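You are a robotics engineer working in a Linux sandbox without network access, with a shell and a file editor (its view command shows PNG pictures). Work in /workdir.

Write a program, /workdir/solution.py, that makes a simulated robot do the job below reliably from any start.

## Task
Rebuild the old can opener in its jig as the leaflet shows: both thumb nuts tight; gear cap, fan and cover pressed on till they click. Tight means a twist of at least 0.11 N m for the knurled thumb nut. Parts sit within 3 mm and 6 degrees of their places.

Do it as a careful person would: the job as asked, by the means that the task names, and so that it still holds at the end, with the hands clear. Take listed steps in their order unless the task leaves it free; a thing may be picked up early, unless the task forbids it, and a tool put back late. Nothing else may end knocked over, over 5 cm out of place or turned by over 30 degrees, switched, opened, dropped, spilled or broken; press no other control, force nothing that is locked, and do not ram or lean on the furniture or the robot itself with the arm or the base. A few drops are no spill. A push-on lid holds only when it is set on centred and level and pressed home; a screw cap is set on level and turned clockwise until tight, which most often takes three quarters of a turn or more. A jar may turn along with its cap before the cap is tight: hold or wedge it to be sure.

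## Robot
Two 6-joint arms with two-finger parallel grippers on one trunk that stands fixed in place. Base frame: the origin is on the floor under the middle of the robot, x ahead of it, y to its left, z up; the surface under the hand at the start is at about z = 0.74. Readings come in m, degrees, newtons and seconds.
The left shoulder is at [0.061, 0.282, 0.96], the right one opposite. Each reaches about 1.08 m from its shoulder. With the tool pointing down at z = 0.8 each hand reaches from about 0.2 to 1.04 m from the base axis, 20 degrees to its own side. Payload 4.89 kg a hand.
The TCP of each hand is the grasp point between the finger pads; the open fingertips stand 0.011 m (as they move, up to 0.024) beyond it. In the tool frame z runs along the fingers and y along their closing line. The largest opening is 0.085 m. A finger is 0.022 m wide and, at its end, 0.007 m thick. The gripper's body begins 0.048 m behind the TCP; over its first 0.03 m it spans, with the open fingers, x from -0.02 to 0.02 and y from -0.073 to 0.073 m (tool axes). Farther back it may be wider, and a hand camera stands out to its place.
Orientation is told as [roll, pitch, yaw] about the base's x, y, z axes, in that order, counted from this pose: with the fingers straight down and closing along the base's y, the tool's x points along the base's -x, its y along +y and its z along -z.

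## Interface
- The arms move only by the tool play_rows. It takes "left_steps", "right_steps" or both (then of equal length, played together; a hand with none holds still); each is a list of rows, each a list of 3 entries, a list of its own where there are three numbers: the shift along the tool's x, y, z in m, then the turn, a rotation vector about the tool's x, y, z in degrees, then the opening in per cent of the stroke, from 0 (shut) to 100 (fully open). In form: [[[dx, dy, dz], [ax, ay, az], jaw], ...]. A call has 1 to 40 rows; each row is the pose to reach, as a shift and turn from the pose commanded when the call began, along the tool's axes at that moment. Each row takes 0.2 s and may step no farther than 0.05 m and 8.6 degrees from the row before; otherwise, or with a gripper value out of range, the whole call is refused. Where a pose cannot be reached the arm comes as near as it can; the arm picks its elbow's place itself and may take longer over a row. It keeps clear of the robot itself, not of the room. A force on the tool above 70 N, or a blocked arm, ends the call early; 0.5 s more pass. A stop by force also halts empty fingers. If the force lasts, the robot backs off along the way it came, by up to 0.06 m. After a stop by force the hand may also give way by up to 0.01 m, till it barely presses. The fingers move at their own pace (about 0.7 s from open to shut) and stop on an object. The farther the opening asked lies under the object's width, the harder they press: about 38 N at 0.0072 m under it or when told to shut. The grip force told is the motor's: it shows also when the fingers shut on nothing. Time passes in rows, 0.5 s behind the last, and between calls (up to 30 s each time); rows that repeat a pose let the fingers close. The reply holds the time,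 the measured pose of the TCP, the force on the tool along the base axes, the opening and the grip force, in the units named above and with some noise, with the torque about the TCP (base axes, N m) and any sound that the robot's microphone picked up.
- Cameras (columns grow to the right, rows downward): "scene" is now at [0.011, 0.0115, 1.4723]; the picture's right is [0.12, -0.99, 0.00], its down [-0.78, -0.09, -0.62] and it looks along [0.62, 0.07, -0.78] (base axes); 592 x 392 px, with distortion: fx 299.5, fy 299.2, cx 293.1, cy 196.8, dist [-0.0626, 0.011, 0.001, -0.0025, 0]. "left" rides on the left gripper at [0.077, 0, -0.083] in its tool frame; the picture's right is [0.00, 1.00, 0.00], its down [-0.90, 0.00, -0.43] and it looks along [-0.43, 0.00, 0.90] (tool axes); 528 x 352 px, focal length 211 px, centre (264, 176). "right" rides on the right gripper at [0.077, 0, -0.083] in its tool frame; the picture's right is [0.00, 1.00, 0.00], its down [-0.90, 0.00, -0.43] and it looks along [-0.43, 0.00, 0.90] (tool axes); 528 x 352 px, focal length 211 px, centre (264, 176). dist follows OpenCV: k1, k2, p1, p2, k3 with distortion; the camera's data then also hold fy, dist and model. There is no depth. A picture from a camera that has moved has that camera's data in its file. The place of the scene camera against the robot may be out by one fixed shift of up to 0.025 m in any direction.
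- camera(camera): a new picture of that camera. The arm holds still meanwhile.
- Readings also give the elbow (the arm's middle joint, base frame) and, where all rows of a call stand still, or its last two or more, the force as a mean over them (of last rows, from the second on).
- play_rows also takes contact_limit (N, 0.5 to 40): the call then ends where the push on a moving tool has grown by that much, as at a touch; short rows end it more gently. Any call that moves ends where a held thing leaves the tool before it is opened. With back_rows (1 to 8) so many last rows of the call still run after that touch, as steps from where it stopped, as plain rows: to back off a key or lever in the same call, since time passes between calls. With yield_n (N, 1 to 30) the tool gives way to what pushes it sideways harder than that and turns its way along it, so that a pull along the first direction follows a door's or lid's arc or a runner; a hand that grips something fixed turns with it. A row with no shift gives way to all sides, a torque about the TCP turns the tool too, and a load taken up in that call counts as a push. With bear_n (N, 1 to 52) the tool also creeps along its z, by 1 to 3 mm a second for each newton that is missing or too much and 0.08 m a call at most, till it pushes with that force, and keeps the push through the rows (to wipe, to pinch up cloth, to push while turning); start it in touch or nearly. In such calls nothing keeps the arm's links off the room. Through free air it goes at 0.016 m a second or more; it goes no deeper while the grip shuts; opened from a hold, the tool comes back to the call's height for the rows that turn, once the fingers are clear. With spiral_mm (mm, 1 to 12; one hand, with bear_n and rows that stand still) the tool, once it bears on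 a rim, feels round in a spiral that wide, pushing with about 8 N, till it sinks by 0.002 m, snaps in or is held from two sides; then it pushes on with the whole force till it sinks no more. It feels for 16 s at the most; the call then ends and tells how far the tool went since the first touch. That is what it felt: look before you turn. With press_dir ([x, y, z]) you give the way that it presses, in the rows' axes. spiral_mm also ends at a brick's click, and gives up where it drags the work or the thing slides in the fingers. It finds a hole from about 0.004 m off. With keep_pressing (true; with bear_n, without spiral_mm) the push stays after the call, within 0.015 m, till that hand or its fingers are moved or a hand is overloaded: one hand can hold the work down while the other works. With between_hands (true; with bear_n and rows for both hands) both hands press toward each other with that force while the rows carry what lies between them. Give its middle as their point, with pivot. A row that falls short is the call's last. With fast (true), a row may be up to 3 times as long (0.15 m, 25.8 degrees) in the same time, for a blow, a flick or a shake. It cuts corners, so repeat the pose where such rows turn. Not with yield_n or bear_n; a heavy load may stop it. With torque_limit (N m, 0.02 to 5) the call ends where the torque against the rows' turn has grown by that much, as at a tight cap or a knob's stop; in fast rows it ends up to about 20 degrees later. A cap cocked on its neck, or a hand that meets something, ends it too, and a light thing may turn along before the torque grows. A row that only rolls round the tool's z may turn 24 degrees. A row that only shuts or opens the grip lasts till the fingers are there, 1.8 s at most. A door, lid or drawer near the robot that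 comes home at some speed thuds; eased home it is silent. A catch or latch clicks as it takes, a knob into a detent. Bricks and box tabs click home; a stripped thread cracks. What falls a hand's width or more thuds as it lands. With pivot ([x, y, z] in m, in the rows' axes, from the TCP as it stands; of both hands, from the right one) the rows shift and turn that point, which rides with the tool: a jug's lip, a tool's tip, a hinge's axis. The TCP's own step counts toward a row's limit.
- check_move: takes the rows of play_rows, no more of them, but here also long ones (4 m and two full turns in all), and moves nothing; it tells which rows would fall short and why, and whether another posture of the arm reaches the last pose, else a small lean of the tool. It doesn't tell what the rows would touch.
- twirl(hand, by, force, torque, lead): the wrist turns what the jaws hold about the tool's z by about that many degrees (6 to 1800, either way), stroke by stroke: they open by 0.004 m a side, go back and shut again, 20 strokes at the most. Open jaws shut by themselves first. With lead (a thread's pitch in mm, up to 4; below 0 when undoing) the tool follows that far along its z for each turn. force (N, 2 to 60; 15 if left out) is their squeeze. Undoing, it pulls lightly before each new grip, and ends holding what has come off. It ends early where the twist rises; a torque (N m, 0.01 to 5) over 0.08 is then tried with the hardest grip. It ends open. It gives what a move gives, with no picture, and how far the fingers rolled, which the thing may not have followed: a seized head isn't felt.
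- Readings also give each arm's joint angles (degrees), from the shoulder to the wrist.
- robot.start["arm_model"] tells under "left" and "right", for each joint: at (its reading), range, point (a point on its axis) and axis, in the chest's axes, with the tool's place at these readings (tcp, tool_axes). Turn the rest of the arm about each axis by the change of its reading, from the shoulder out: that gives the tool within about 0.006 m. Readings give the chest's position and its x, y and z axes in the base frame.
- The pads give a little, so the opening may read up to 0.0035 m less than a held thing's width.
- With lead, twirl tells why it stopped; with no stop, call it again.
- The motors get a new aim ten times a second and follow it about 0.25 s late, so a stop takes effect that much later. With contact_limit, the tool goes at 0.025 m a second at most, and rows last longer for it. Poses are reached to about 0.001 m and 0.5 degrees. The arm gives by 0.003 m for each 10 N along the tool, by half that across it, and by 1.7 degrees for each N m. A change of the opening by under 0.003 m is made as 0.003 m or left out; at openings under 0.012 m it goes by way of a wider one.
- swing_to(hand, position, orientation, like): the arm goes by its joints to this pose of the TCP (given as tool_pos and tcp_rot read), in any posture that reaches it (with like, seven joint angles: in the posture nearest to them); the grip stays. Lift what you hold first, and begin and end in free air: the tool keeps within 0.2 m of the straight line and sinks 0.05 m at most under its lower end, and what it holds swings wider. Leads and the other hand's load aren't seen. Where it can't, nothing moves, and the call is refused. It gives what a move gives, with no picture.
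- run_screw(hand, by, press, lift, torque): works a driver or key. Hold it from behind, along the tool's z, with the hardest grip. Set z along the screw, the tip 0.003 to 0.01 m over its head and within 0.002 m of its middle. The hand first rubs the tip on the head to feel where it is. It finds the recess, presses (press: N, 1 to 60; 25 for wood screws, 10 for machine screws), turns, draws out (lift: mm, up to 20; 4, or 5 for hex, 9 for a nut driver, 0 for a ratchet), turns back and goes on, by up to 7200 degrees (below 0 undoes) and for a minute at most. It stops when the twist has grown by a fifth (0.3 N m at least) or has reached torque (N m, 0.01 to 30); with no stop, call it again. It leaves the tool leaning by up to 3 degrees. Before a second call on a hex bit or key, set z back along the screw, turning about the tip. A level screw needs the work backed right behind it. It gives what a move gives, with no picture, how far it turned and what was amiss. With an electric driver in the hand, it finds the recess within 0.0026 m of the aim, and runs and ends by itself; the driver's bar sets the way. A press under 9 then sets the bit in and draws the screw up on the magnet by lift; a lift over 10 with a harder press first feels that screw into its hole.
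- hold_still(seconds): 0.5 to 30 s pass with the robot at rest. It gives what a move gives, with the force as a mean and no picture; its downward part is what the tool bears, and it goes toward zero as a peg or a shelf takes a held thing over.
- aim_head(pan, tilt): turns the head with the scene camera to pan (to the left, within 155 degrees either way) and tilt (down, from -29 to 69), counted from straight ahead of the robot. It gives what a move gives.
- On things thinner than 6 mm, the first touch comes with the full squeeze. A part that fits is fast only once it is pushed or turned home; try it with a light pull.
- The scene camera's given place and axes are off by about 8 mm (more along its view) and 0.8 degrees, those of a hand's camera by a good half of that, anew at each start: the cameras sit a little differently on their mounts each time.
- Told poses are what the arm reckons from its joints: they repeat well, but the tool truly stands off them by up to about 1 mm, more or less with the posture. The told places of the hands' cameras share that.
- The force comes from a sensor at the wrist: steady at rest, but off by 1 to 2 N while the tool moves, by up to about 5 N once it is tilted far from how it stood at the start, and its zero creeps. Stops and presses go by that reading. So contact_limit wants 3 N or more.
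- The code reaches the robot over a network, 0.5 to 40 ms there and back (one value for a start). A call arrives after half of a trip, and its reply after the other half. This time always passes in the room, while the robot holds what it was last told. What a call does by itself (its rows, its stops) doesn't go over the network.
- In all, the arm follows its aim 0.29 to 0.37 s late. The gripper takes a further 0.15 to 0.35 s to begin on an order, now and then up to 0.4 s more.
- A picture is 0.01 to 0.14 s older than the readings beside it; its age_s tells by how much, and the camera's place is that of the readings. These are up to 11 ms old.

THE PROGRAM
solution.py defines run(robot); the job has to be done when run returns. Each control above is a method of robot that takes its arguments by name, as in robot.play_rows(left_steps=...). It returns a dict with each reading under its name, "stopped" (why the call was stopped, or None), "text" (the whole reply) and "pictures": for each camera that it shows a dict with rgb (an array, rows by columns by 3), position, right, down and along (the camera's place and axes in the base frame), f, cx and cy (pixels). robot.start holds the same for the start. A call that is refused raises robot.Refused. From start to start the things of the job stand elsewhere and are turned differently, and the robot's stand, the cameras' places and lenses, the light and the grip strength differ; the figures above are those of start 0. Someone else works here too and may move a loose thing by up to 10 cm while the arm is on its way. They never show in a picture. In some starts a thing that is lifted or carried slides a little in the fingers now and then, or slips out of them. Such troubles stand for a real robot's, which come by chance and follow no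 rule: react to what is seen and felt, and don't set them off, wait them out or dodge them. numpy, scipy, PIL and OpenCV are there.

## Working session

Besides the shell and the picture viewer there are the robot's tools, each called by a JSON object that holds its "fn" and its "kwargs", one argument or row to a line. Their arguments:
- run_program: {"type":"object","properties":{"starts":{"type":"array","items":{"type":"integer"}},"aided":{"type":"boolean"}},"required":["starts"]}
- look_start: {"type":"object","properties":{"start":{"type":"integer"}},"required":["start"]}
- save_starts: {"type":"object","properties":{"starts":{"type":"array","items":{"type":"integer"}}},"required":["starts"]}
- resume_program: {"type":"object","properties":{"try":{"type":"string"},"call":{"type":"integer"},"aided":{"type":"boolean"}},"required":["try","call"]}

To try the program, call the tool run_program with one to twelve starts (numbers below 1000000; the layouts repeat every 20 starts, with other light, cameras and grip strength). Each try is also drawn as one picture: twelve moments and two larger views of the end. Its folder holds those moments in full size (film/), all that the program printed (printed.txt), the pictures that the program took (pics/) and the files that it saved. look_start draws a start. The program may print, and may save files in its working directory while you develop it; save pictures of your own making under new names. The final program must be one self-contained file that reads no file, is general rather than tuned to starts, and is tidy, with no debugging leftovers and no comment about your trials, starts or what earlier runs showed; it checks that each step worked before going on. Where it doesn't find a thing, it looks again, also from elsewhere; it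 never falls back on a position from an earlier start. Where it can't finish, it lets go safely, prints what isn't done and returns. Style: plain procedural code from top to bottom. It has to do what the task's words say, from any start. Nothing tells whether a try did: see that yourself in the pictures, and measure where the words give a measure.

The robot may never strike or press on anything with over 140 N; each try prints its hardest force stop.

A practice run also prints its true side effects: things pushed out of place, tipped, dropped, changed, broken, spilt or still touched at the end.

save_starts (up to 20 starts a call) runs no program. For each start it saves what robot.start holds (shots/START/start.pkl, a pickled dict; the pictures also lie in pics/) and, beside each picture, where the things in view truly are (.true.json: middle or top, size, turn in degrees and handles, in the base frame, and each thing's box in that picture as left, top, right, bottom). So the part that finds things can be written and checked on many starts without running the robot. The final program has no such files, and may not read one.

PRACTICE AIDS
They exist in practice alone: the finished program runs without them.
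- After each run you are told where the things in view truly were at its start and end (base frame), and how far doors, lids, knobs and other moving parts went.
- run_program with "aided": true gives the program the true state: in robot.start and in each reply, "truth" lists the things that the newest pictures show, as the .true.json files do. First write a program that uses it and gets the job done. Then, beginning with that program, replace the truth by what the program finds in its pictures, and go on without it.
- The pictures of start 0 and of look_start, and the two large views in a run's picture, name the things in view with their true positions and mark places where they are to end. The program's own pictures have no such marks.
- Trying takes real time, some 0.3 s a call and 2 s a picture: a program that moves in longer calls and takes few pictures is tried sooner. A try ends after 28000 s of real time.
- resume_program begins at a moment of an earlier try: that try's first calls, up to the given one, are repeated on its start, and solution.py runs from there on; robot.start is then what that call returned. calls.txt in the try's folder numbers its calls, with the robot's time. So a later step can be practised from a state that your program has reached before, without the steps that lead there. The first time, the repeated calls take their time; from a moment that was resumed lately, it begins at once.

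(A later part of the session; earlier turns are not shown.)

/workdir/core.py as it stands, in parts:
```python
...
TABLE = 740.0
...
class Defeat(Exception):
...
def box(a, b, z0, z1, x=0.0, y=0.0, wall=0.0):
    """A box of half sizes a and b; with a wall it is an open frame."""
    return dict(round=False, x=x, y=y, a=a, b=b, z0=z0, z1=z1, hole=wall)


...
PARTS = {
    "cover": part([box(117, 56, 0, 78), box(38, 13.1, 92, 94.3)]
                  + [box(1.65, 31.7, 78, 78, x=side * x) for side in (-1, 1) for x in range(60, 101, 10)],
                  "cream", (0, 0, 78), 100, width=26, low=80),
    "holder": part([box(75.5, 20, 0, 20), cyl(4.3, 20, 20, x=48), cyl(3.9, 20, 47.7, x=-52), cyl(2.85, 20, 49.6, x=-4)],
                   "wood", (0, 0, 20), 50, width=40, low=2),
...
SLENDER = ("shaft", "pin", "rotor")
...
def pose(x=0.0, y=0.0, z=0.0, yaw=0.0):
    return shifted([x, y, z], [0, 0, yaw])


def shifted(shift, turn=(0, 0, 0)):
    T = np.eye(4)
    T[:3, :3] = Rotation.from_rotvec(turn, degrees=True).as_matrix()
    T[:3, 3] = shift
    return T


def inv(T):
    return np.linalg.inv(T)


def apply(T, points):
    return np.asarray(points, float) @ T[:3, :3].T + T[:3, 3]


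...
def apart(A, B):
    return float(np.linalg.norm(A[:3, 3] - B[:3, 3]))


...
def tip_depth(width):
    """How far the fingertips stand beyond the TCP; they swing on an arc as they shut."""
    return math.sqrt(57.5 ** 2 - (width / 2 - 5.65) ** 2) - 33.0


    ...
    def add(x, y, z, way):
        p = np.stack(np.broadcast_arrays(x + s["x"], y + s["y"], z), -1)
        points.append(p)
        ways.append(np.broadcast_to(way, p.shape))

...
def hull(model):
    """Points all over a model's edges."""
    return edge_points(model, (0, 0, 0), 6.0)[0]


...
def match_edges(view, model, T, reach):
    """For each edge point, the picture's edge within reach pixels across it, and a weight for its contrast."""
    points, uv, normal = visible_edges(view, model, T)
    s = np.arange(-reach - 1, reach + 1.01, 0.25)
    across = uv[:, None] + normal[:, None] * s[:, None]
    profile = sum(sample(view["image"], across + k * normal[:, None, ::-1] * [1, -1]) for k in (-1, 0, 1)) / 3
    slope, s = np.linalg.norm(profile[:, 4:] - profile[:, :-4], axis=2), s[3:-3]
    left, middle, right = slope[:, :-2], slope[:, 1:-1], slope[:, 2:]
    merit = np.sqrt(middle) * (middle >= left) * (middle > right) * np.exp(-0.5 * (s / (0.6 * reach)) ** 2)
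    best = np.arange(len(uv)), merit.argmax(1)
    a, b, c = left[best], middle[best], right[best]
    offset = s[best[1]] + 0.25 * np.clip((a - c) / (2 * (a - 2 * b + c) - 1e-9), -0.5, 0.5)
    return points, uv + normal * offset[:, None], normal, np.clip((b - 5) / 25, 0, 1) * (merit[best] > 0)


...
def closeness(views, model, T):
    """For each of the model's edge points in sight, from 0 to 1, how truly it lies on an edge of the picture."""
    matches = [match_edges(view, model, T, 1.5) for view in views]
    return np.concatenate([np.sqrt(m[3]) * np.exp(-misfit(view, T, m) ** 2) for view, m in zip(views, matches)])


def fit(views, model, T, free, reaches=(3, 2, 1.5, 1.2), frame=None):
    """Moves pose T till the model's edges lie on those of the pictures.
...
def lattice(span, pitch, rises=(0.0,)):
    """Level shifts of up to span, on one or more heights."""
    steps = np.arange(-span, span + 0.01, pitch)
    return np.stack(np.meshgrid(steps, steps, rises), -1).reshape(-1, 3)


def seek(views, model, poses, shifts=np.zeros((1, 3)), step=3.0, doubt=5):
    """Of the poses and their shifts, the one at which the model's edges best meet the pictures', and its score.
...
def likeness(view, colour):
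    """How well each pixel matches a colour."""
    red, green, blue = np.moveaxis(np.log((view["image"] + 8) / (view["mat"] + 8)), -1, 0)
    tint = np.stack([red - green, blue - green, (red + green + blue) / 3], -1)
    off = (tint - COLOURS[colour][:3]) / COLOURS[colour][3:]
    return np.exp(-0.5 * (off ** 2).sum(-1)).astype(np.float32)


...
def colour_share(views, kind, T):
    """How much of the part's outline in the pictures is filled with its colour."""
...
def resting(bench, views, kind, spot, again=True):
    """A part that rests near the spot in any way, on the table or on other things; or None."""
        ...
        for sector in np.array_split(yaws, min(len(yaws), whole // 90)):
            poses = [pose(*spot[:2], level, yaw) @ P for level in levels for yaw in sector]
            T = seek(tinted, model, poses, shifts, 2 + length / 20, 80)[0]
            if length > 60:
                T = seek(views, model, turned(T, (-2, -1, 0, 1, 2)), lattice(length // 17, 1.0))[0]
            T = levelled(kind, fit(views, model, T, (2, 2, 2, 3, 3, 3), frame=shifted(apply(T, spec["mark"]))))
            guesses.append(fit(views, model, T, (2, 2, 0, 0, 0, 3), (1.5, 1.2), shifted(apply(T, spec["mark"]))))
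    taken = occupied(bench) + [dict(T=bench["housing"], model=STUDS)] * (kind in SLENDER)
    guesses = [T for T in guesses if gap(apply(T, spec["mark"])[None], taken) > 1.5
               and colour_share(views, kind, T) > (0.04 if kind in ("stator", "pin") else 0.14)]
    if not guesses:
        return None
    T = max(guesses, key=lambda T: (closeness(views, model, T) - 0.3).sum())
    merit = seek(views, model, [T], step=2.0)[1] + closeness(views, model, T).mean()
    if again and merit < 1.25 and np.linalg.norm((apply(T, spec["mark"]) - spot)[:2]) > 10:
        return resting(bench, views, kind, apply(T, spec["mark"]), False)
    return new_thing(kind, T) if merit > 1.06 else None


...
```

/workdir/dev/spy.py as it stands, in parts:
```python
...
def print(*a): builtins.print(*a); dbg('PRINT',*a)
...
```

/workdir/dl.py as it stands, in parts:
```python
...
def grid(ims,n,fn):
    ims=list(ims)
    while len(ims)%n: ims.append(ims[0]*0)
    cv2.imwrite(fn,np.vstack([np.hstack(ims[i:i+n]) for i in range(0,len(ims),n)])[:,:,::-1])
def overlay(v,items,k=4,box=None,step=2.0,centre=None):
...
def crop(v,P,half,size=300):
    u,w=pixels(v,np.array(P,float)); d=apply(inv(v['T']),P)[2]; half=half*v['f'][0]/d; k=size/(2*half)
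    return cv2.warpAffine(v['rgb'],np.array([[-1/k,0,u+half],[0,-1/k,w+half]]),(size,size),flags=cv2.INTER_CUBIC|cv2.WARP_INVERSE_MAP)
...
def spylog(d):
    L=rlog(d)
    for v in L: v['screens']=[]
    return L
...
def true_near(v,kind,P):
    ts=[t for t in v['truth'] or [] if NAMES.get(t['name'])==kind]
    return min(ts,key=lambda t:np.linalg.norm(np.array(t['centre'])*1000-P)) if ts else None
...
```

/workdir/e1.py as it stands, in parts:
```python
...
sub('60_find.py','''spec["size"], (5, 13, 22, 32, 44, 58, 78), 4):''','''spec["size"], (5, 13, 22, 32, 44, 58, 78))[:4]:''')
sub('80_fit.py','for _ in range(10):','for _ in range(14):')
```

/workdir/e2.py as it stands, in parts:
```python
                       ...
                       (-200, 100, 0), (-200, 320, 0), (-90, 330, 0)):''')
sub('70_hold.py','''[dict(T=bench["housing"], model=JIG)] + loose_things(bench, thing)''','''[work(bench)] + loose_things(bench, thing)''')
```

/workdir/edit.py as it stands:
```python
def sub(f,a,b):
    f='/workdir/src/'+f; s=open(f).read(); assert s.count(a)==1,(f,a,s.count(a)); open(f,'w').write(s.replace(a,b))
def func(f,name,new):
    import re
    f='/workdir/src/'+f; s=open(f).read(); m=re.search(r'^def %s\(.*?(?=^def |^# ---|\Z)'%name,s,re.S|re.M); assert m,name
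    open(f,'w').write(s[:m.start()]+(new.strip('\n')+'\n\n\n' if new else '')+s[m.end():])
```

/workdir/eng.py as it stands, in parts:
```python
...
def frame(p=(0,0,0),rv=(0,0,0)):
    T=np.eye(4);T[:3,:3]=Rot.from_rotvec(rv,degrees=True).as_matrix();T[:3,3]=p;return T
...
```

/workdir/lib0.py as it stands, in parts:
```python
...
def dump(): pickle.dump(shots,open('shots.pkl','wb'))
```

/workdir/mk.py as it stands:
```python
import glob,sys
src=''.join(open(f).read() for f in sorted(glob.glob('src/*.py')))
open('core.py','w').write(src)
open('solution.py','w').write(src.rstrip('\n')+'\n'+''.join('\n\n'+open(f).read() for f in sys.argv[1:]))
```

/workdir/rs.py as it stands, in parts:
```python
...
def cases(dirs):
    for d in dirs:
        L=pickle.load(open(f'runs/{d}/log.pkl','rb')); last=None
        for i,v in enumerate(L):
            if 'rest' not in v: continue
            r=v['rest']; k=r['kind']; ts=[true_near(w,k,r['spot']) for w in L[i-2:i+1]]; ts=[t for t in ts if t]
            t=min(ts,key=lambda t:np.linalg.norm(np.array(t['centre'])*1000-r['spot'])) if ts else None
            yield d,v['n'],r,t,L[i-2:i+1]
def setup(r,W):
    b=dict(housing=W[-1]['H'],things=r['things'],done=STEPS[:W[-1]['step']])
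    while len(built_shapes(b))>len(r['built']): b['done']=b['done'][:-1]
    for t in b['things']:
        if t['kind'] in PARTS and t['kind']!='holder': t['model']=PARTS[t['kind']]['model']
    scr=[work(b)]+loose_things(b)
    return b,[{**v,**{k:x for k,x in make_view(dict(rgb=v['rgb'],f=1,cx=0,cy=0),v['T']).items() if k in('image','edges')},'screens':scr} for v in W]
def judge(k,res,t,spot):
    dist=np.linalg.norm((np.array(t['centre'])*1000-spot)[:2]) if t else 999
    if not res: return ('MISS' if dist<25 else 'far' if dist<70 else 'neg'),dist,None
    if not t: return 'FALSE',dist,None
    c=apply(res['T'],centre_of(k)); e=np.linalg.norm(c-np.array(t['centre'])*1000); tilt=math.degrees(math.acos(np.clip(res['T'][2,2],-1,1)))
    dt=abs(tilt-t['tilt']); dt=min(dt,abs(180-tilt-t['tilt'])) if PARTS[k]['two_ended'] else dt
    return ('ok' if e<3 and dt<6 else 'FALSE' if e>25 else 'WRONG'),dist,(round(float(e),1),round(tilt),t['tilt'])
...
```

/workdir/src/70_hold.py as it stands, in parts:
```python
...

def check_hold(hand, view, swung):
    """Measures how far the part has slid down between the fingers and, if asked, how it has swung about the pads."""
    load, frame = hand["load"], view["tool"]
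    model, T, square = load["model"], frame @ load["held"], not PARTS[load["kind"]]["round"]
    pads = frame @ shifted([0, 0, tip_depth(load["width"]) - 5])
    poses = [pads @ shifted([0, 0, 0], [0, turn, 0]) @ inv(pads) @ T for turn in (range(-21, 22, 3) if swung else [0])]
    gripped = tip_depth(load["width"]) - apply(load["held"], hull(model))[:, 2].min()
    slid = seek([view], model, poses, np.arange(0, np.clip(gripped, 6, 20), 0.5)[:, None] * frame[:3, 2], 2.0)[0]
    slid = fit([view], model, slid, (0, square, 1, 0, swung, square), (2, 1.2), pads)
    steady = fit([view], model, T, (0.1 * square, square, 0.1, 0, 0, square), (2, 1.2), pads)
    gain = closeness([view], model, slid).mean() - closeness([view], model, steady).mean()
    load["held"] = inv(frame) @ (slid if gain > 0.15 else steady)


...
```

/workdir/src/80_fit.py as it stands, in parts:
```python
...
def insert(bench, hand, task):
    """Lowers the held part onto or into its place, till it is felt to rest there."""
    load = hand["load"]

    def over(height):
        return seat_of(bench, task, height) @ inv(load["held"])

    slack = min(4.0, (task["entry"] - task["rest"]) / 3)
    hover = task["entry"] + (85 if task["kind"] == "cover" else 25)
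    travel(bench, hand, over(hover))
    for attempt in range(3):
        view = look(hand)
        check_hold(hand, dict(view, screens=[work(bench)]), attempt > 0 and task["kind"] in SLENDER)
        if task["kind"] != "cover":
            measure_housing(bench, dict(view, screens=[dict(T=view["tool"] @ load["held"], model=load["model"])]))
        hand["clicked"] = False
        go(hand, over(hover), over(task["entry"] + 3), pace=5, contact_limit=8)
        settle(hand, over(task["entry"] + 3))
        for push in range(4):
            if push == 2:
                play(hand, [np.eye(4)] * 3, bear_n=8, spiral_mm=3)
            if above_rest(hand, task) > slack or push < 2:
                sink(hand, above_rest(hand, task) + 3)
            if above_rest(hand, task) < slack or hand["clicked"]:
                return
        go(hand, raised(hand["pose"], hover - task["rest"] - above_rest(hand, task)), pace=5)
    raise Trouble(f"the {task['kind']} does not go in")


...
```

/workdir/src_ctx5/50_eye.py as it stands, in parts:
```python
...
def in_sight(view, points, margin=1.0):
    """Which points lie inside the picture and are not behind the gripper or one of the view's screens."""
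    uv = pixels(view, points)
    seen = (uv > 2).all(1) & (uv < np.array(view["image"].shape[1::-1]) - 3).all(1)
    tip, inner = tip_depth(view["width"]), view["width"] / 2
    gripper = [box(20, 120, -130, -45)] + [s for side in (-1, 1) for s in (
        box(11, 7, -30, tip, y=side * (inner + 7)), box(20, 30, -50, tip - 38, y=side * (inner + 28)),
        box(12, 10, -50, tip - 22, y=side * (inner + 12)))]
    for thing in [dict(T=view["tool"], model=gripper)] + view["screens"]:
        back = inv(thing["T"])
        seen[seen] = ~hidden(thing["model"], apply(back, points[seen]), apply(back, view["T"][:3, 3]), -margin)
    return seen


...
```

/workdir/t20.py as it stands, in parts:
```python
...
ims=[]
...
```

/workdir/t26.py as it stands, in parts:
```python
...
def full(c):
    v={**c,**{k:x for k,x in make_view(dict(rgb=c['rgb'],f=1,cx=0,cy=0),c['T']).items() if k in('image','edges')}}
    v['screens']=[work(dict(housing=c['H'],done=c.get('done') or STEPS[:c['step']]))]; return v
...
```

View /workdir/v/a.png

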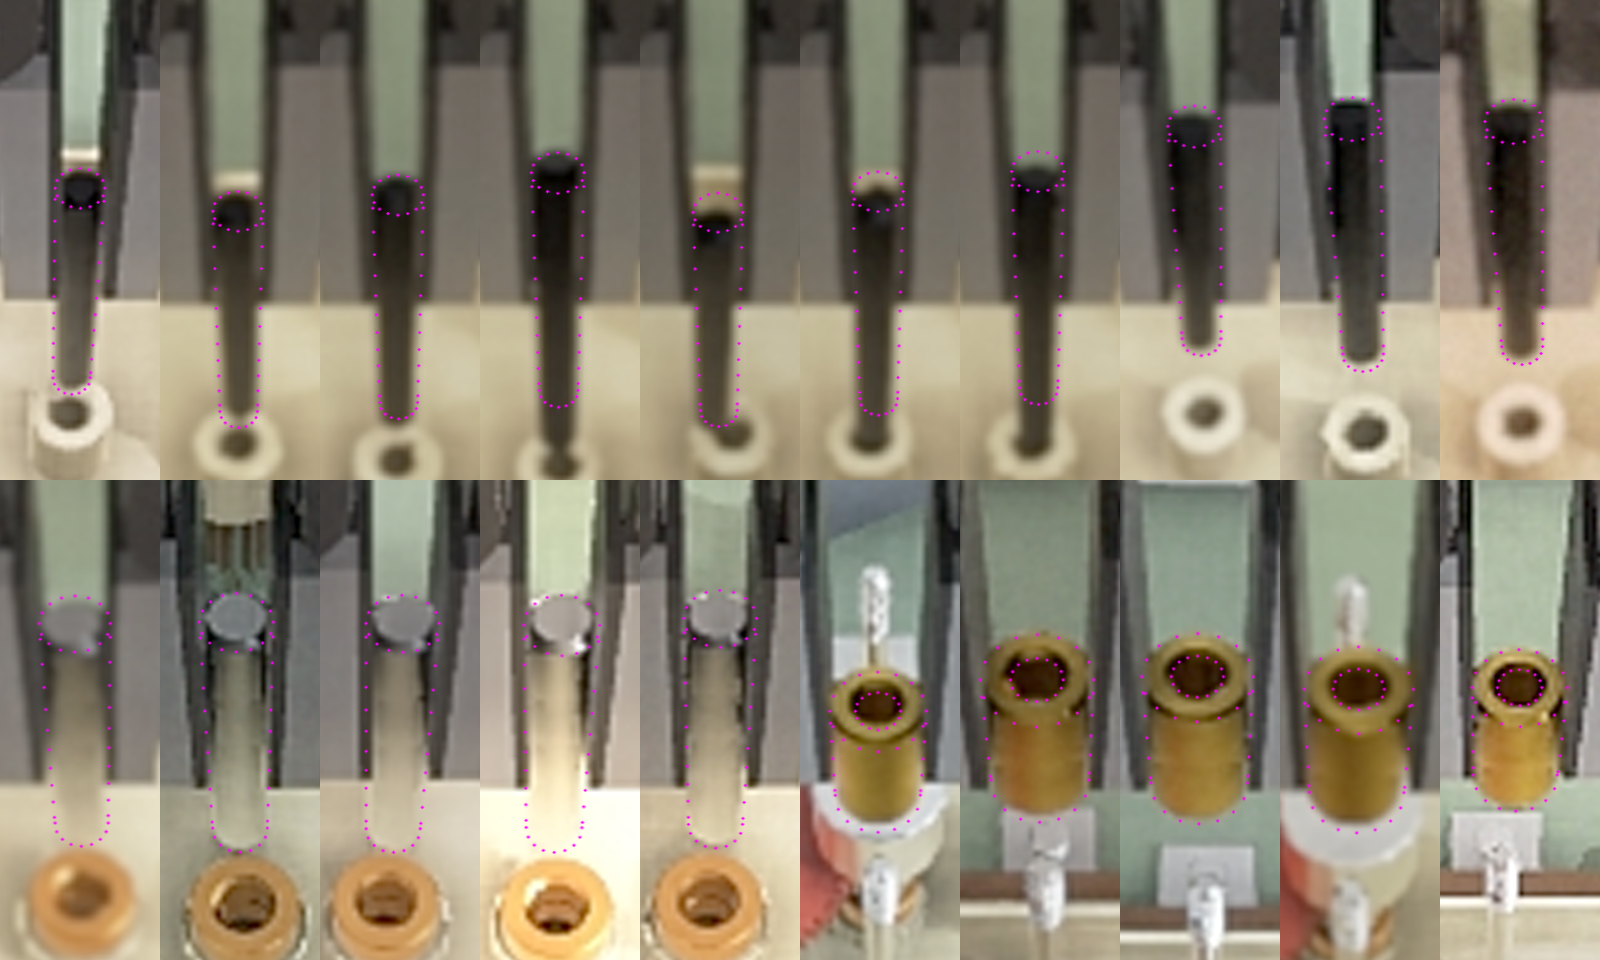

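```bash
cd /workdir && python3 - <<'E'
from edit import *
sub('50_eye.py','''        box(11, 7, -30, tip, y=side * (inner + 7)), box(20, 30, -50, tip - 38, y=side * (inner + 28)),
''','''        box(11, 7, -30, tip, y=side * (inner + 7)), box(20, 30, -50, tip - 38, y=side * (0.9 * inner + 31)),
''')
E
python3 mk.py; python3 t26.py; cat runs/019*/out.txt runs/02*/out.txt | grep "SPIRAL" | sed 's/\[[^]]*\]//g; s/  */ /g; s/cpu.*//' | cut -c1-150
```

```text
019_start13 337 nut true -1.7 [ 6.06  0.2   8.48  0.41  0.14 34.85]
020_start7 1242 cover true -0.5 [  1.78  -0.13 -57.33   0.48   0.59 273.85]
022_start4 104 pin true 10.3 [ 8.7   0.22  8.89  0.71  0.41 13.15]
024_start12 260 spacer true 4.4 [ 1.71  0.26  8.18  0.57  0.26 23.08]
025_start40 400 cover true 6.5 [  6.5    0.13  62.64   0.57   0.31 183.4 ]
025_start40 408 cover true 6.4 [  5.43   0.3  142.87   0.7    0.34 183.08]
025_start46 105 pin true 14.0 [10.47  0.26  9.64  0.61  0.12 12.46]
025_start46 114 pin true 11.3 [13.28  0.21  8.1   0.3   0.11 12.46]
025_start46 122 pin true 7.8 [ 7.46  0.22  7.07  0.45  0.09 12.46]
025_start46 166 pin true 14.7 [10.08  0.16  3.53  0.41  0.05 12.41]
025_start46 174 pin true 11.2 [13.86  0.13  3.8   0.4   0.1  12.41]
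025_start46 182 pin true 8.0 [12.63  0.14  5.63  0.13  0.1  12.41]
bridge 21 steady telling min/med 0.50 0.83 slide est med -0.6 sd 0.3 w 145.6
bush 48 steady telling min/med 0.41 0.61 slide est med 0.2 sd 0.3 w 30.5
cap 38 steady telling min/med 0.35 0.52 slide est med 0.5 sd 0.4 w 22.0
cover 15 steady telling min/med 0.40 0.55 slide est med -0.7 sd 1.1 w 246.4
fan 13 steady telling min/med 0.46 0.55 slide est med -0.6 sd 0.3 w 70.9
gear 22 steady telling min/med 0.35 0.53 slide est med -0.5 sd 0.3 w 60.0
idler 21 steady telling min/med 0.35 0.49 slide est med -0.0 sd 0.4 w 57.5
nut 42 steady telling min/med 0.14 0.61 slide est med -0.2 sd 1.0 w 34.1
pin 21 steady telling min/med 0.21 0.41 slide est med 0.0 sd 0.5 w 11.8
rotor 20 steady telling min/med 0.37 0.50 slide est med 0.4 sd 0.5 w 35.9
shaft 23 steady telling min/med 0.30 0.55 slide est med -0.1 sd 0.3 w 15.0
spacer 38 steady telling min/med 0.47 0.56 slide est med -0.1 sd 0.3 w 25.1
stator 21 steady telling min/med 0.52 0.58 slide est med -0.2 sd 0.3 w 269.3
switch 19 steady telling min/med 0.25 0.47 slide est med 0.1 sd 0.5 w 41.7
weight 19 steady telling min/med 0.25 0.39 slide est med 0.7 sd 0.5 w 103.3
#505 t1114 insert foot w 28.0 H 0.1 c0.61 c0.65 m0.71 s23.0 s22.5 SPIRAL 
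#502 t1191 insert foot w 76.2 H -0.4 c0.86 c0.72 m0.81 s25.3 s25.4 SPIRAL 
#428 t932 insert foot w 28.1 H -0.2 c0.67 c0.61 m0.89 s23.0 s23.3 SPIRAL 
#444 t962 insert foot w 76.0 H -0.2 c0.81 c0.74 m0.78 s24.9 s24.9 SPIRAL 
#620 t1205 insert foot w 15.6 H -0.2 m0.78 s59.9 s59.4 SPIRAL 
#644 t1470 insert foot w 75.9 H -0.3 m0.71 s23.5 s23.8 SPIRAL 
#412 t961 insert foot w 25.9 H -0.0 s38.1 s38.1 SPIRAL s38.3 s38.5 s38.1 s38.2 SPIRAL s37.9 s37.7 s33.5 s33.5 SPIRAL 
#343 t799 insert foot w 28.0 H -0.1 m0.88 s22.5 s21.6 SPIRAL 
#127 t275 insert foot w 6.0 H 0.3 m0.77 s30.1 s30.1 SPIRAL s27.6 s27.6 m0.77 s42.5 s42.5 SPIRAL s39.2 s39.2 m0.77 s27.6 s24.6 SPIRAL 
#189 t432 insert TROUBLE the pin does not go in m0.76 s46.1 s46.1 SPIRAL s43.2 s43.2 m0.75 s43.1 s43.1 SPIRAL s40.4 s40.5 m0.75 s40.0 s40.0 SPIRAL s23
```

```bash
cd /workdir && cat > t28.py <<'E'
from t26 import *
def trial(c,K,lo):
    view=full(c); load=c['load']; frame=view['tool']; swung=False
    model,T,square=load['model'],frame@load['held'],not PARTS[load['kind']]['round']
    pads=frame@shifted([0,0,tip_depth(load['width'])-5])
    gripped=tip_depth(load["width"])-apply(load["held"],hull(model))[:,2].min()
    tv=view
    if K:
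        n=cv2.dilate(likeness(view,PARTS[load['kind']]['colour']),np.ones((K,K),np.uint8))
        tv=dict(view,edges=view["edges"]*np.clip(3*n,lo,1)[...,None])
    slid=seek([tv],model,[T],np.arange(-3,np.clip(gripped,6,20),0.5)[:,None]*frame[:3,2],1.0)[0]
    s0=(inv(frame)@slid)[2,3]-load['held'][2,3]
    slid=fit([view],model,slid,(0,square,1,0,swung,square),(1.5,1.2),pads)
    steady=fit([view],model,T,(0.1*square,square,0.1,0,0,square),(2,1.2),pads)
    s=(inv(frame)@slid)[2,3]-load['held'][2,3]
    return s0,s,closeness([view],model,slid).mean()-closeness([view],model,steady).mean()
for K,lo in((0,0),(3,.3),(5,.3)):
    print('K',K,lo); out=[]
    for c in C:
        r=trial(c,K,lo)
        if abs(c['err'][2])>1.6 or r[2]>0.08 and abs(r[1]-c['err'][2])>1.3: out.append('%s%.1f>%.1f,%.1f g%.2f'%(c['load']['kind'],c['err'][2],*r))
    print(' | '.join(out))
E
python3 t28.py
```

```text
K 0 0
pin-0.4>-1.0,-1.7 g0.14 | shaft-0.0>-2.5,-2.1 g0.16 | nut-1.7>-2.0,-2.0 g0.43 | cap-0.4>2.0,1.2 g0.13 | switch-0.6>1.0,0.8 g0.11 | weight-0.3>1.0,1.1 g0.16 | spacer-0.0>-1.0,-1.4 g0.12 | pin10.3>9.0,8.7 g0.22 | rotor-0.4>1.0,1.2 g0.11 | nut0.0>-1.5,-1.5 g0.14 | weight-0.2>1.0,1.2 g0.30 | spacer4.4>1.5,1.6 g0.26 | spacer0.1>-1.5,-1.7 g0.11 | bush-0.5>2.0,1.3 g0.20 | weight0.0>2.0,1.5 g0.21 | cover1.8>3.0,2.4 g0.11 | cover6.5>5.5,6.5 g0.13 | cover6.4>4.5,5.4 g0.30 | shaft-0.2>-2.5,-2.6 g0.12 | spacer0.4>-0.5,-1.1 g0.16 | pin14.0>10.0,10.5 g0.27 | pin11.3>13.0,13.3 g0.21 | pin7.8>7.0,7.5 g0.24 | pin14.7>10.0,10.0 g0.16 | pin11.2>14.5,13.8 g0.13 | pin8.0>12.5,12.6 g0.14
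K 3 0.3
shaft-0.0>-1.5,-1.9 g0.17 | nut-1.7>-2.5,-2.3 g0.40 | spacer0.2>-1.5,-1.9 g0.11 | cap-0.4>2.0,1.2 g0.13 | weight0.3>-1.5,-1.1 g0.14 | weight-0.3>1.0,1.1 g0.16 | spacer-0.0>-1.0,-1.4 g0.12 | pin10.3>5.5,6.4 g0.07 | rotor-0.4>1.0,1.2 g0.11 | spacer-0.0>-1.0,-1.4 g0.08 | nut0.0>-1.5,-1.5 g0.14 | weight-0.2>0.5,1.1 g0.30 | spacer4.4>2.5,3.1 g0.31 | spacer0.1>-1.0,-1.6 g0.10 | bush-0.5>1.5,1.2 g0.21 | weight0.0>2.0,1.5 g0.21 | cover1.8>2.0,2.3 g0.11 | cover6.5>5.5,6.5 g0.13 | cover6.4>6.0,5.5 g0.30 | shaft-0.2>-2.5,-2.6 g0.12 | spacer0.4>-1.0,-1.1 g0.16 | spacer-0.1>-1.5,-1.8 g0.14 | shaft0.2>-1.5,-1.9 g0.10 | pin14.0>10.0,10.5 g0.27 | pin11.3>13.0,13.3 g0.21 | pin7.8>7.5,7.5 g0.22 | pin14.7>10.0,10.0 g0.16 | pin11.2>14.5,13.8 g0.13 | pin8.0>11.0,10.4 g0.19
K 5 0.3
shaft-0.0>-2.5,-2.1 g0.16 | nut-1.7>-2.0,-2.0 g0.43 | cap-0.4>1.5,1.1 g0.13 | switch-0.6>0.5,0.7 g0.11 | weight-0.3>1.0,1.1 g0.16 | spacer-0.0>-1.0,-1.4 g0.12 | pin10.3>11.5,11.0 g0.13 | rotor-0.4>1.0,1.2 g0.11 | nut0.0>-1.5,-1.5 g0.14 | weight-0.2>1.0,1.2 g0.30 | spacer4.4>1.5,1.6 g0.26 | spacer0.1>-1.5,-1.7 g0.11 | bush-0.5>1.5,1.2 g0.21 | weight0.0>2.0,1.5 g0.21 | cover1.8>3.5,2.4 g0.11 | cover6.5>5.5,6.5 g0.13 | cover6.4>4.5,5.4 g0.30 | shaft-0.2>-2.5,-2.6 g0.12 | spacer0.4>-0.5,-1.1 g0.16 | switch0.0>0.5,1.4 g0.25 | pin14.0>9.5,10.3 g0.25 | pin11.3>13.0,13.3 g0.21 | pin7.8>7.0,7.5 g0.24 | pin14.7>9.5,9.9 g0.15 | pin11.2>14.0,13.6 g0.15 | pin8.0>11.0,10.4 g0.19
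```

```bash
cd /workdir && cat t20.py; cat > t29.py <<'E'
from dl import *
L=spylog('025_start46'); ims=[]
for i,v in enumerate(L):
    if v['n'] in(203,227,233):
        for w in L[i-2:i+1]:
            ims.append(crop(w,apply(w['H'],[-177,201,3]),45,300))
grid(ims,3,'v/a.png')
E
python3 t29.py; python3 t20.py 025_start46:203 025_start46:233 2>&1 | tail -20
```

```text
from rs import *
want={(a.split(':')[0],int(a.split(':')[1])) for a in sys.argv[1:]}
ims=[]
for d,n,r,t,W in cases(sorted({w[0] for w in want})):
    if (d,n) not in want: continue
    b,V=setup(r,W); k=r['kind']; m=PARTS[k]['model']; t0=time.time(); res=resting(b,V,k,r['spot'])
    print(d,n,k,judge(k,res,t,r['spot']),res and (apply(inv(b['housing']),res['T'][:3,3]),round(colour_share(V,k,res['T']),2)),round(time.time()-t0))
    if res: ims+=[overlay(v,[(m,res['T'])],4,(260,260),step=3) for v in V]
if ims: grid(ims,6,'v/a.png')
025_start46 203 pin ('MISS', np.float64(21.634369235758374), None) None 1
025_start46 233 pin ('MISS', np.float64(8.551867001016179), None) None 1
```

```bash
cd /workdir && python3 t29.py; cat rs.py; cat t18.py | head -30
```

```text
from dl import *
def cases(dirs):
    for d in dirs:
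        L=pickle.load(open(f'runs/{d}/log.pkl','rb')); last=None
        for i,v in enumerate(L):
            if 'rest' not in v: continue
            r=v['rest']; k=r['kind']; ts=[true_near(w,k,r['spot']) for w in L[i-2:i+1]]; ts=[t for t in ts if t]
            t=min(ts,key=lambda t:np.linalg.norm(np.array(t['centre'])*1000-r['spot'])) if ts else None
            yield d,v['n'],r,t,L[i-2:i+1]
def setup(r,W):
    b=dict(housing=W[-1]['H'],things=r['things'],done=STEPS[:W[-1]['step']])
    while len(built_shapes(b))>len(r['built']): b['done']=b['done'][:-1]
    for t in b['things']:
        if t['kind'] in PARTS and t['kind']!='holder': t['model']=PARTS[t['kind']]['model']
    scr=[work(b)]+loose_things(b)
    return b,[{**v,**{k:x for k,x in make_view(dict(rgb=v['rgb'],f=1,cx=0,cy=0),v['T']).items() if k in('image','edges')},'screens':scr} for v in W]
def judge(k,res,t,spot):
    dist=np.linalg.norm((np.array(t['centre'])*1000-spot)[:2]) if t else 999
    if not res: return ('MISS' if dist<25 else 'far' if dist<70 else 'neg'),dist,None
    if not t: return 'FALSE',dist,None
    c=apply(res['T'],centre_of(k)); e=np.linalg.norm(c-np.array(t['centre'])*1000); tilt=math.degrees(math.acos(np.clip(res['T'][2,2],-1,1)))
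    dt=abs(tilt-t['tilt']); dt=min(dt,abs(180-tilt-t['tilt'])) if PARTS[k]['two_ended'] else dt
    return ('ok' if e<3 and dt<6 else 'FALSE' if e>25 else 'WRONG'),dist,(round(float(e),1),round(tilt),t['tilt'])
if __name__=='__main__':
    from collections import Counter
    C=Counter(); seen=set()
    for d,n,r,t,W in cases(sys.argv[1:]):
        j=judge(r['kind'],r['result'],t,r['spot']); key=(d,r['kind'],j[0],t and tuple(np.round(np.array(t['centre'])*200)))
        if key in seen: continue
        seen.add(key); C[j[0]]+=1
        if j[0]=='ok' and t['tilt']>5: C[r['kind']+str(t['tilt'])]+=1
        if j[0] not in('ok','neg'): print(d,n,r['kind'],j[0],'dist %.0f'%j[1],j[2],t and (t['tilt'],t['foot_top_z']))
    print(C)
from rs import *
import core
seen=set(); t0=time.time(); out=[]
for d,n,r,t,W in cases(sys.argv[2:]):
    j0=judge(r['kind'],r['result'],t,r['spot']); key=(d,r['kind'],j0[0],t and tuple(np.round(np.array(t['centre'])*200)),j0[0]!='ok' and n)
    if key in seen: continue
    seen.add(key); b,V=setup(r,W); t1=time.time(); res=resting(b,V,r['kind'],r['spot']); j=judge(r['kind'],res,t,r['spot'])
    out.append((d,n,r['kind'],j0[0],j,res and [seek(V,res["model"],[res["T"]],step=2.0)[1],closeness(V,res["model"],res["T"]).mean(),colour_share(V,r["kind"],res["T"])] or [],time.time()-t1))
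pickle.dump(out,open(sys.argv[1],'wb')); print(time.time()-t0)
```

View /workdir/v/a.png

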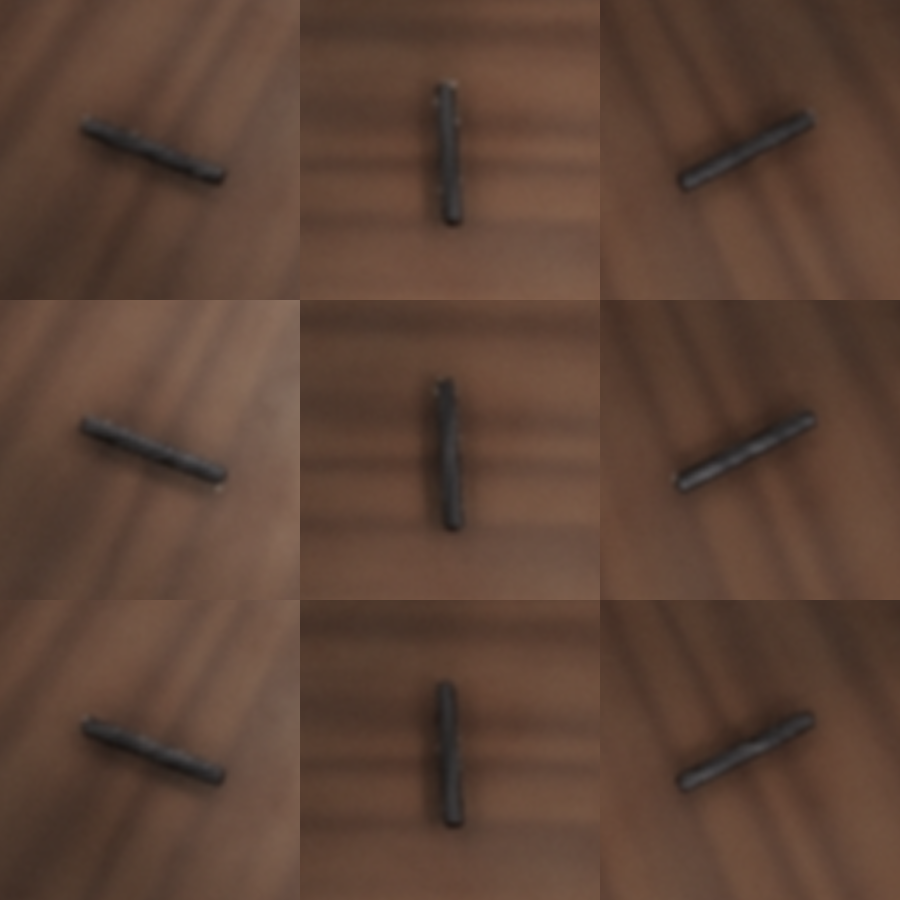

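```bash
cd /workdir && cat > t30.py <<'E'
from rs import *
import core,inspect as I
src=I.getsource(core.resting).replace("    guesses = [T for T in guesses if gap","    for T in guesses: print('  ',apply(inv(bench['housing']),apply(T,spec['mark'])).round(),T[2,2].round(1),'seek %.2f close %.2f col %.2f'%(seek(views, model, [T], step=2.0)[1],closeness(views, model, T).mean(),colour_share(views, kind, T)))\n    guesses = [T for T in guesses if gap")
exec(src)
want={(a.split(':')[0],int(a.split(':')[1])) for a in sys.argv[1:]}
for d,n,r,t,W in cases(sorted({w[0] for w in want})):
    if (d,n) in want: b,V=setup(r,W); print(d,n); resting(b,V,r['kind'],r['spot'])
E
python3 t30.py 025_start46:203 025_start46:227 025_start46:233 025_start46:158 025_start46:137; ls *.pkl; ls v/*.pkl 2>/dev/null; cat t19.py
```

```text
025_start46 137
   [-23.  50.  61.] 1.0 seek 0.28 close 0.21 col 0.11
   [-18.  53.  20.] 0.0 seek 0.74 close 0.76 col 0.39
   [-23.  56.  22.] 0.0 seek 0.63 close 0.35 col 0.19
025_start46 158
   [-216.  182.   25.] 1.0 seek 0.81 close 0.58 col 0.11
   [-207.  203.    3.] 0.0 seek 0.36 close 0.22 col 0.03
   [-202.  160.    3.] 0.0 seek 0.18 close 0.10 col 0.01
025_start46 203
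   [-198.  201.   25.] 1.0 seek 0.31 close 0.19 col 0.18
   [-176.  202.    3.] 0.0 seek 0.64 close 0.37 col 0.34
   [-181.  201.    3.] 0.0 seek 0.57 close 0.29 col 0.32
   [-198.  201.   25.] 1.0 seek 0.31 close 0.19 col 0.18
   [-176.  201.    3.] -0.0 seek 0.59 close 0.32 col 0.34
   [-180.  202.    3.] 0.0 seek 0.55 close 0.26 col 0.30
025_start46 227
   [-190.  200.   25.] 1.0 seek 0.20 close 0.12 col 0.19
   [-175.  203.    3.] 0.0 seek 0.66 close 0.36 col 0.33
   [-180.  204.    3.] 0.0 seek 0.63 close 0.29 col 0.27
   [-197.  201.   25.] 1.0 seek 0.27 close 0.16 col 0.20
   [-175.  203.    3.] -0.0 seek 0.66 close 0.35 col 0.33
   [-180.  200.    3.] 0.0 seek 0.56 close 0.28 col 0.27
025_start46 233
   [-198.  200.   25.] 1.0 seek 0.31 close 0.17 col 0.17
   [-176.  202.    3.] 0.0 seek 0.63 close 0.36 col 0.35
   [-180.  203.    3.] -0.0 seek 0.62 close 0.31 col 0.28
   [-198.  199.   25.] 1.0 seek 0.30 close 0.17 col 0.17
   [-176.  202.    3.] 0.0 seek 0.63 close 0.36 col 0.35
   [-180.  203.    3.] -0.0 seek 0.62 close 0.31 col 0.28
A.pkl
cals.pkl
cals_told.pkl
cals_tool.pkl
holds.pkl
things.pkl
import pickle,numpy as np
O=pickle.load(open('o18a','rb'))+pickle.load(open('o18b','rb'))
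f=lambda o:'%s:%d %s d%.0f %s %s'%(o[0][2:].replace('_start','/'),o[1],o[2],o[4][1],np.round(o[5],2),o[4][2])
ok=sorted([o for o in O if o[4][0]=='ok'],key=lambda o:o[5][0]+o[5][1]); print(len(ok),'ok, lowest:'); [print(' ',f(o)) for o in ok[:12]]
bad=sorted([o for o in O if o[4][0]!='ok' and o[5]],key=lambda o:-o[5][0]-o[5][1]); print(len(bad),'bad, highest:'); [print(' ',o[4][0],f(o)) for o in bad[:14]]
print('near but not ok:'); [print(' ',o[3],o[4][0],f(o)) for o in O if o[4][0]!='ok' and o[4][1]<22]
print('max time',max(o[6] for o in O))
```

```bash
cd /workdir && python3 - <<'E'
from edit import *
sub('50_eye.py','''    return points, uv + normal * offset[:, None], normal, np.clip((b - 5) / 25, 0, 1) * (merit[best] > 0)
''','''    full = np.clip(profile.mean((1, 2)) / 5, 12, 25)
    return points, uv + normal * offset[:, None], normal, np.clip((b - 5) / full, 0, 1) * (merit[best] > 0)
''')
E
python3 mk.py; python3 t30.py 025_start46:203 | head -4
cat > t18.py <<'E'
from rs import *
import core,inspect as I
exec(I.getsource(core.resting).replace("if merit > 1.06 else","if merit > 0.7 else"))
seen=set(); t0=time.time(); out=[]
for d,n,r,t,W in cases(sys.argv[2:]):
    j0=judge(r['kind'],r['result'],t,r['spot']); key=(d,r['kind'],j0[0],t and tuple(np.round(np.array(t['centre'])*200)),j0[0]!='ok' and n)
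    if key in seen: continue
    seen.add(key); b,V=setup(r,W); t1=time.time(); res=resting(b,V,r['kind'],r['spot']); j=judge(r['kind'],res,t,r['spot'])
    out.append((d,n,r['kind'],j0[0],j,res and [seek(V,res["model"],[res["T"]],step=2.0)[1],closeness(V,res["model"],res["T"]).mean(),colour_share(V,r["kind"],res["T"])] or [],time.time()-t1))
pickle.dump(out,open(sys.argv[1],'wb')); print(time.time()-t0)
E
(timeout 570 python3 t18.py o18a 020_start7 020_start16 021_start16 022_start{3,4,5,6} 025_start{45,46} & timeout 570 python3 t18.py o18b 020_start8 020_start19 023_start{7,9,10,11} 024_start{9,12,14,15}; wait); ls -la o18a o18b
```

```text
025_start46 203
   [-198.  201.   25.] 1.0 seek 0.33 close 0.27 col 0.18
   [-176.  202.    3.] 0.0 seek 0.64 close 0.51 col 0.34
   [-181.  201.    3.] 0.0 seek 0.60 close 0.45 col 0.33
467.39105677604675
-rw-r--r-- 1 agent agent 12333 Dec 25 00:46 o18a
-rw-r--r-- 1 agent agent 12138 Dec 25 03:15 o18b
```

```bash
cd /workdir && (python3 t18.py o18a1 020_start7 021_start16 022_start{3,4} 025_start{45,46} & python3 t18.py o18a2 020_start16 022_start{5,6}; wait); sed -i "s/^O=.*/O=sum([pickle.load(open(f,'rb')) for f in('o18a1','o18a2','o18b')],[])/" t19.py; python3 t19.py
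```

```text
495.8251368999481Traceback (most recent call last):
  File "/workdir/t18.py", line 5, in <module>
    for d,n,r,t,W in cases(sys.argv[2:]):
                     ~~~~~^^^^^^^^^^^^^^
  File "/workdir/rs.py", line 4, in cases
    L=pickle.load(open(f'runs/{d}/log.pkl','rb')); last=None
                  ~~~~^^^^^^^^^^^^^^^^^^^^^^^^^^
FileNotFoundError: [Errno 2] No such file or directory: 'runs/021_start16/log.pkl'
Traceback (most recent call last):
  File "/workdir/t19.py", line 2, in <module>
    O=sum([pickle.load(open(f,'rb')) for f in('o18a1','o18a2','o18b')],[])
                       ~~~~^^^^^^^^
FileNotFoundError: [Errno 2] No such file or directory: 'o18a1'
```

```bash
cd /workdir && (python3 t18.py o18a1 020_start7 & python3 t18.py o18a3 022_start{3,4} 025_start{45,46}; wait); sed -i "s/^O=.*/O=sum([pickle.load(open(f,'rb')) for f in('o18a1','o18a2','o18a3','o18b')],[])/" t19.py; python3 t19.py
```

```text
90.47385454177856
309.3675055503845
217 ok, lowest:
  0/7:138 bush d5 [0.51 0.56 0.54] (0.9, 90, 90)
  5/46:203 pin d22 [0.63 0.5  0.33] (1.7, 90, 90)
  5/46:227 pin d12 [0.67 0.47 0.33] (1.7, 90, 90)
  5/46:233 pin d9 [0.65 0.51 0.35] (1.5, 90, 90)
  3/10:311 nut d1 [0.6  0.58 0.58] (0.8, 90, 90)
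  2/6:198 bush d4 [0.54 0.65 0.54] (1.0, 90, 90)
  0/8:733 switch d0 [0.61 0.61 0.38] (0.7, 0, 0)
  0/8:764 weight d1 [0.66 0.57 0.69] (0.2, 0, 0)
  2/6:136 bush d2 [0.54 0.7  0.46] (0.2, 90, 90)
  0/19:1179 weight d10 [0.72 0.53 0.78] (0.7, 0, 0)
  0/8:155 bush d6 [0.54 0.71 0.54] (1.0, 90, 90)
  0/7:971 fan d20 [0.67 0.59 0.47] (0.7, 90, 94)
34 bad, highest:
  FALSE 0/8:503 spacer d999 [0.79 0.82 0.29] None
  FALSE 0/16:290 shaft d311 [0.57 0.71 0.72] (297.4, 90, 90)
  WRONG 4/9:273 shaft d0 [0.59 0.59 0.42] (10.8, 0, 180)
  FALSE 5/46:271 pin d999 [0.69 0.41 0.1 ] None
  FALSE 3/10:289 nut d162 [0.54 0.47 0.18] (142.6, 90, 90)
  FALSE 0/16:279 shaft d307 [0.56 0.45 0.51] (310.9, 0, 90)
  FALSE 0/16:213 shaft d764 [0.43 0.58 0.82] (733.2, 90, 90)
  FALSE 0/16:445 shaft d999 [0.48 0.52 0.45] None
  FALSE 0/16:396 shaft d999 [0.51 0.46 0.52] None
  FALSE 0/16:236 shaft d307 [0.47 0.5  0.16] (309.9, 0, 90)
  FALSE 0/16:242 shaft d999 [0.44 0.52 0.43] None
  FALSE 2/5:141 pin d423 [0.49 0.47 0.21] (460.5, 90, 90)
  FALSE 0/16:452 shaft d378 [0.51 0.42 0.59] (380.5, 0, 90)
  FALSE 0/16:249 shaft d378 [0.49 0.43 0.64] (380.7, 0, 90)
near but not ok:
  MISS WRONG 2/6:143 bush d15 [0.49 0.4  0.54] (13.4, 66, 0)
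  MISS WRONG 2/6:155 bush d4 [0.51 0.39 0.55] (14.6, 66, 0)
  WRONG WRONG 4/9:273 shaft d0 [0.59 0.59 0.42] (10.8, 0, 180)
max time 133.79751205444336
```

```bash
cd /workdir && cat > t31.py <<'E'
from dl import *
L=spylog('025_start46'); V={v['n']:v for v in L}; m=PARTS['pin']['model']
t=true_near(V[162],'pin',V[162]['tool'][:3,3]); c=np.array(t['centre'])*1000; print('true',c)
T=V[158]['rest']['result']['T']; print('resting',T[:3,3])
for n in(160,162):
    s,sc=seek([V[n]],m,[T],lattice(6,.75)); T=fit([V[n]],m,s,(2,2,0,0,0,0)); print(n,s[:3,3],sc,T[:3,3])
T=fit([V[160],V[162]],m,T,(2,2,.7,0,0,0)); print(T[:3,3])
grid([overlay(V[n],[(m,X)],8,(400,400),centre=c) for X in(T,pose(*c[:2],TABLE)) for n in(160,162)],4,'v/a.png')
print([(v['n'],true_near(v,'pin',c)['centre']) for v in L if 150<v['n']<170])
E
python3 t31.py
```

```text
true [492. 282. 763.]
resting [491.71 282.72 740.  ]
160 [491.71 282.72 740.  ] 0.7395998795940736 [491.58 282.6  740.  ]
162 [492.33 282.6  740.  ] 0.787658880177831 [491.87 282.68 740.  ]
[491.99 282.64 739.76]
[(154, [0.492, 0.282, 0.763]), (156, [0.492, 0.282, 0.763]), (158, [0.492, 0.282, 0.763]), (160, [0.492, 0.282, 0.763]), (162, [0.492, 0.282, 0.763]), (166, [0.706, 0.135, 0.804])]
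```

View /workdir/v/a.png

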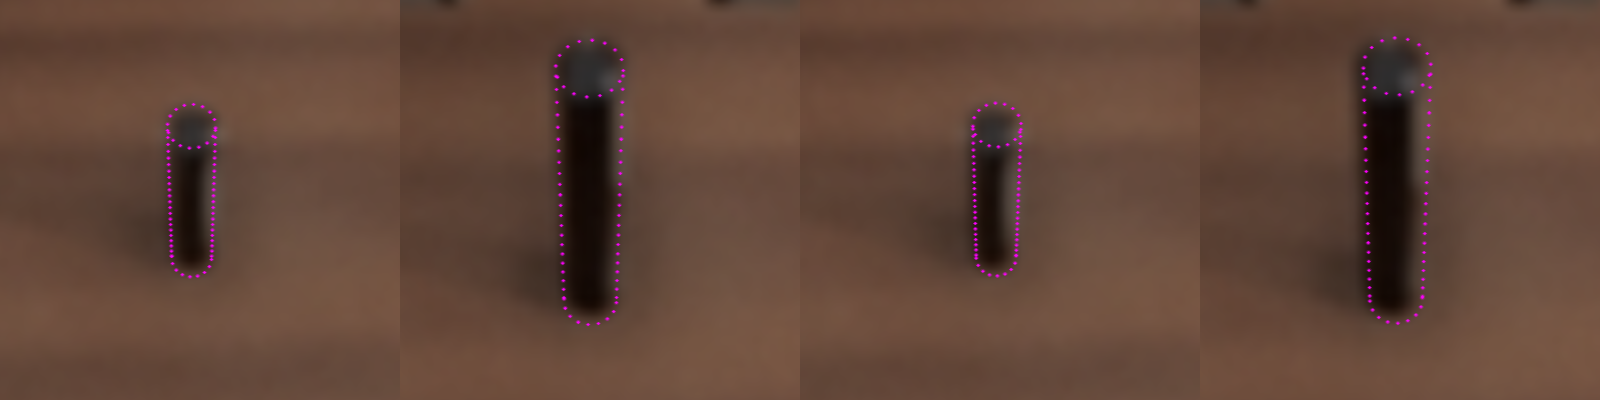

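```bash
cd /workdir && python3 - <<'E'
from edit import *
func('70_hold.py','check_hold','''
def check_hold(hand, view, closely):
    """Measures whether the part has slid between the fingers; closely, also a slight slide or a swing."""
    load, frame = hand["load"], view["tool"]
    model, T, square = load["model"], frame @ load["held"], not PARTS[load["kind"]]["round"]
    tip, swung = tip_depth(load["width"]), closely and load["kind"] in SLENDER
    pads = frame @ shifted([0, 0, tip - 5])
    poses = [pads @ shifted([0, 0, 0], [0, turn, 0]) @ inv(pads) @ T for turn in (range(-21, 22, 3) if swung else [0])]
    slides = np.arange(-3, np.clip(tip - apply(load["held"], hull(model))[:, 2].min(), 6, 20), 0.5)
    slid = seek([view], model, poses, slides[:, None] * frame[:3, 2], 1.0)[0]
    slid = fit([view], model, slid, (0, square, 1, 0, swung, square), (1.5, 1.2), pads)
    steady = fit([view], model, T, (0.1 * square, square, 0.1, 0, 0, square), (2, 1.2), pads)
    gain = closeness([view], model, slid).mean() - closeness([view], model, steady).mean()
    load["held"] = inv(frame) @ (slid if gain > 0.08 and (closely or apart(slid, steady) > 2.7) else steady)
''')
sub('80_fit.py','attempt > 0 and task["kind"] in SLENDER)','attempt > 0)')
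sub('80_fit.py','''        for push in range(4):
''','''        for push in range(4 if attempt else 2):
''')
E
python3 mk.py
cat > solution.py <<'E'
import numpy as np
def run(robot):
    def show(tag,r): print(tag,r.get('heard'),np.round(np.array(r['left_tool_pos'])*1000,1),r['left_ft_force'],r['left_moment'],round(r['left_width']*1000,1),r['stopped'],[(t['name'][:14],t['centre']) for t in r.get('truth') or [] if 'can op' in t['name']])
    def rows(z,jaw,n=3): return [[[0,0,z/1000],[0,0,0],jaw/.85]]*n
    show('start',robot.start); print(robot.start['text'][:900])
    r=robot.play_rows(left_steps=rows(0,30,2)); show('open',r); print(r['text'][-700:])
    show('still',robot.hold_still(seconds=1))
    show('shut',robot.play_rows(left_steps=rows(0,16)))
    for k in range(6): show('up',robot.play_rows(left_steps=rows(-1.5,16,5)))
    show('down',robot.play_rows(left_steps=[[[0,0,k/1000],[0,0,0],16/.85] for k in range(1,12)],contact_limit=4))
    for f in(10,23,31,40): show('press%d'%f,robot.play_rows(left_steps=rows(0,16,6),bear_n=f))
    for k in range(8): show('up',robot.play_rows(left_steps=rows(-2,16,5)))
    show('down',robot.play_rows(left_steps=[[[0,0,k/1000],[0,0,0],16/.85] for k in range(1,12)],contact_limit=4))
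    show('open',robot.play_rows(left_steps=rows(0,30,2)))
E
```

```text
(no output)
```

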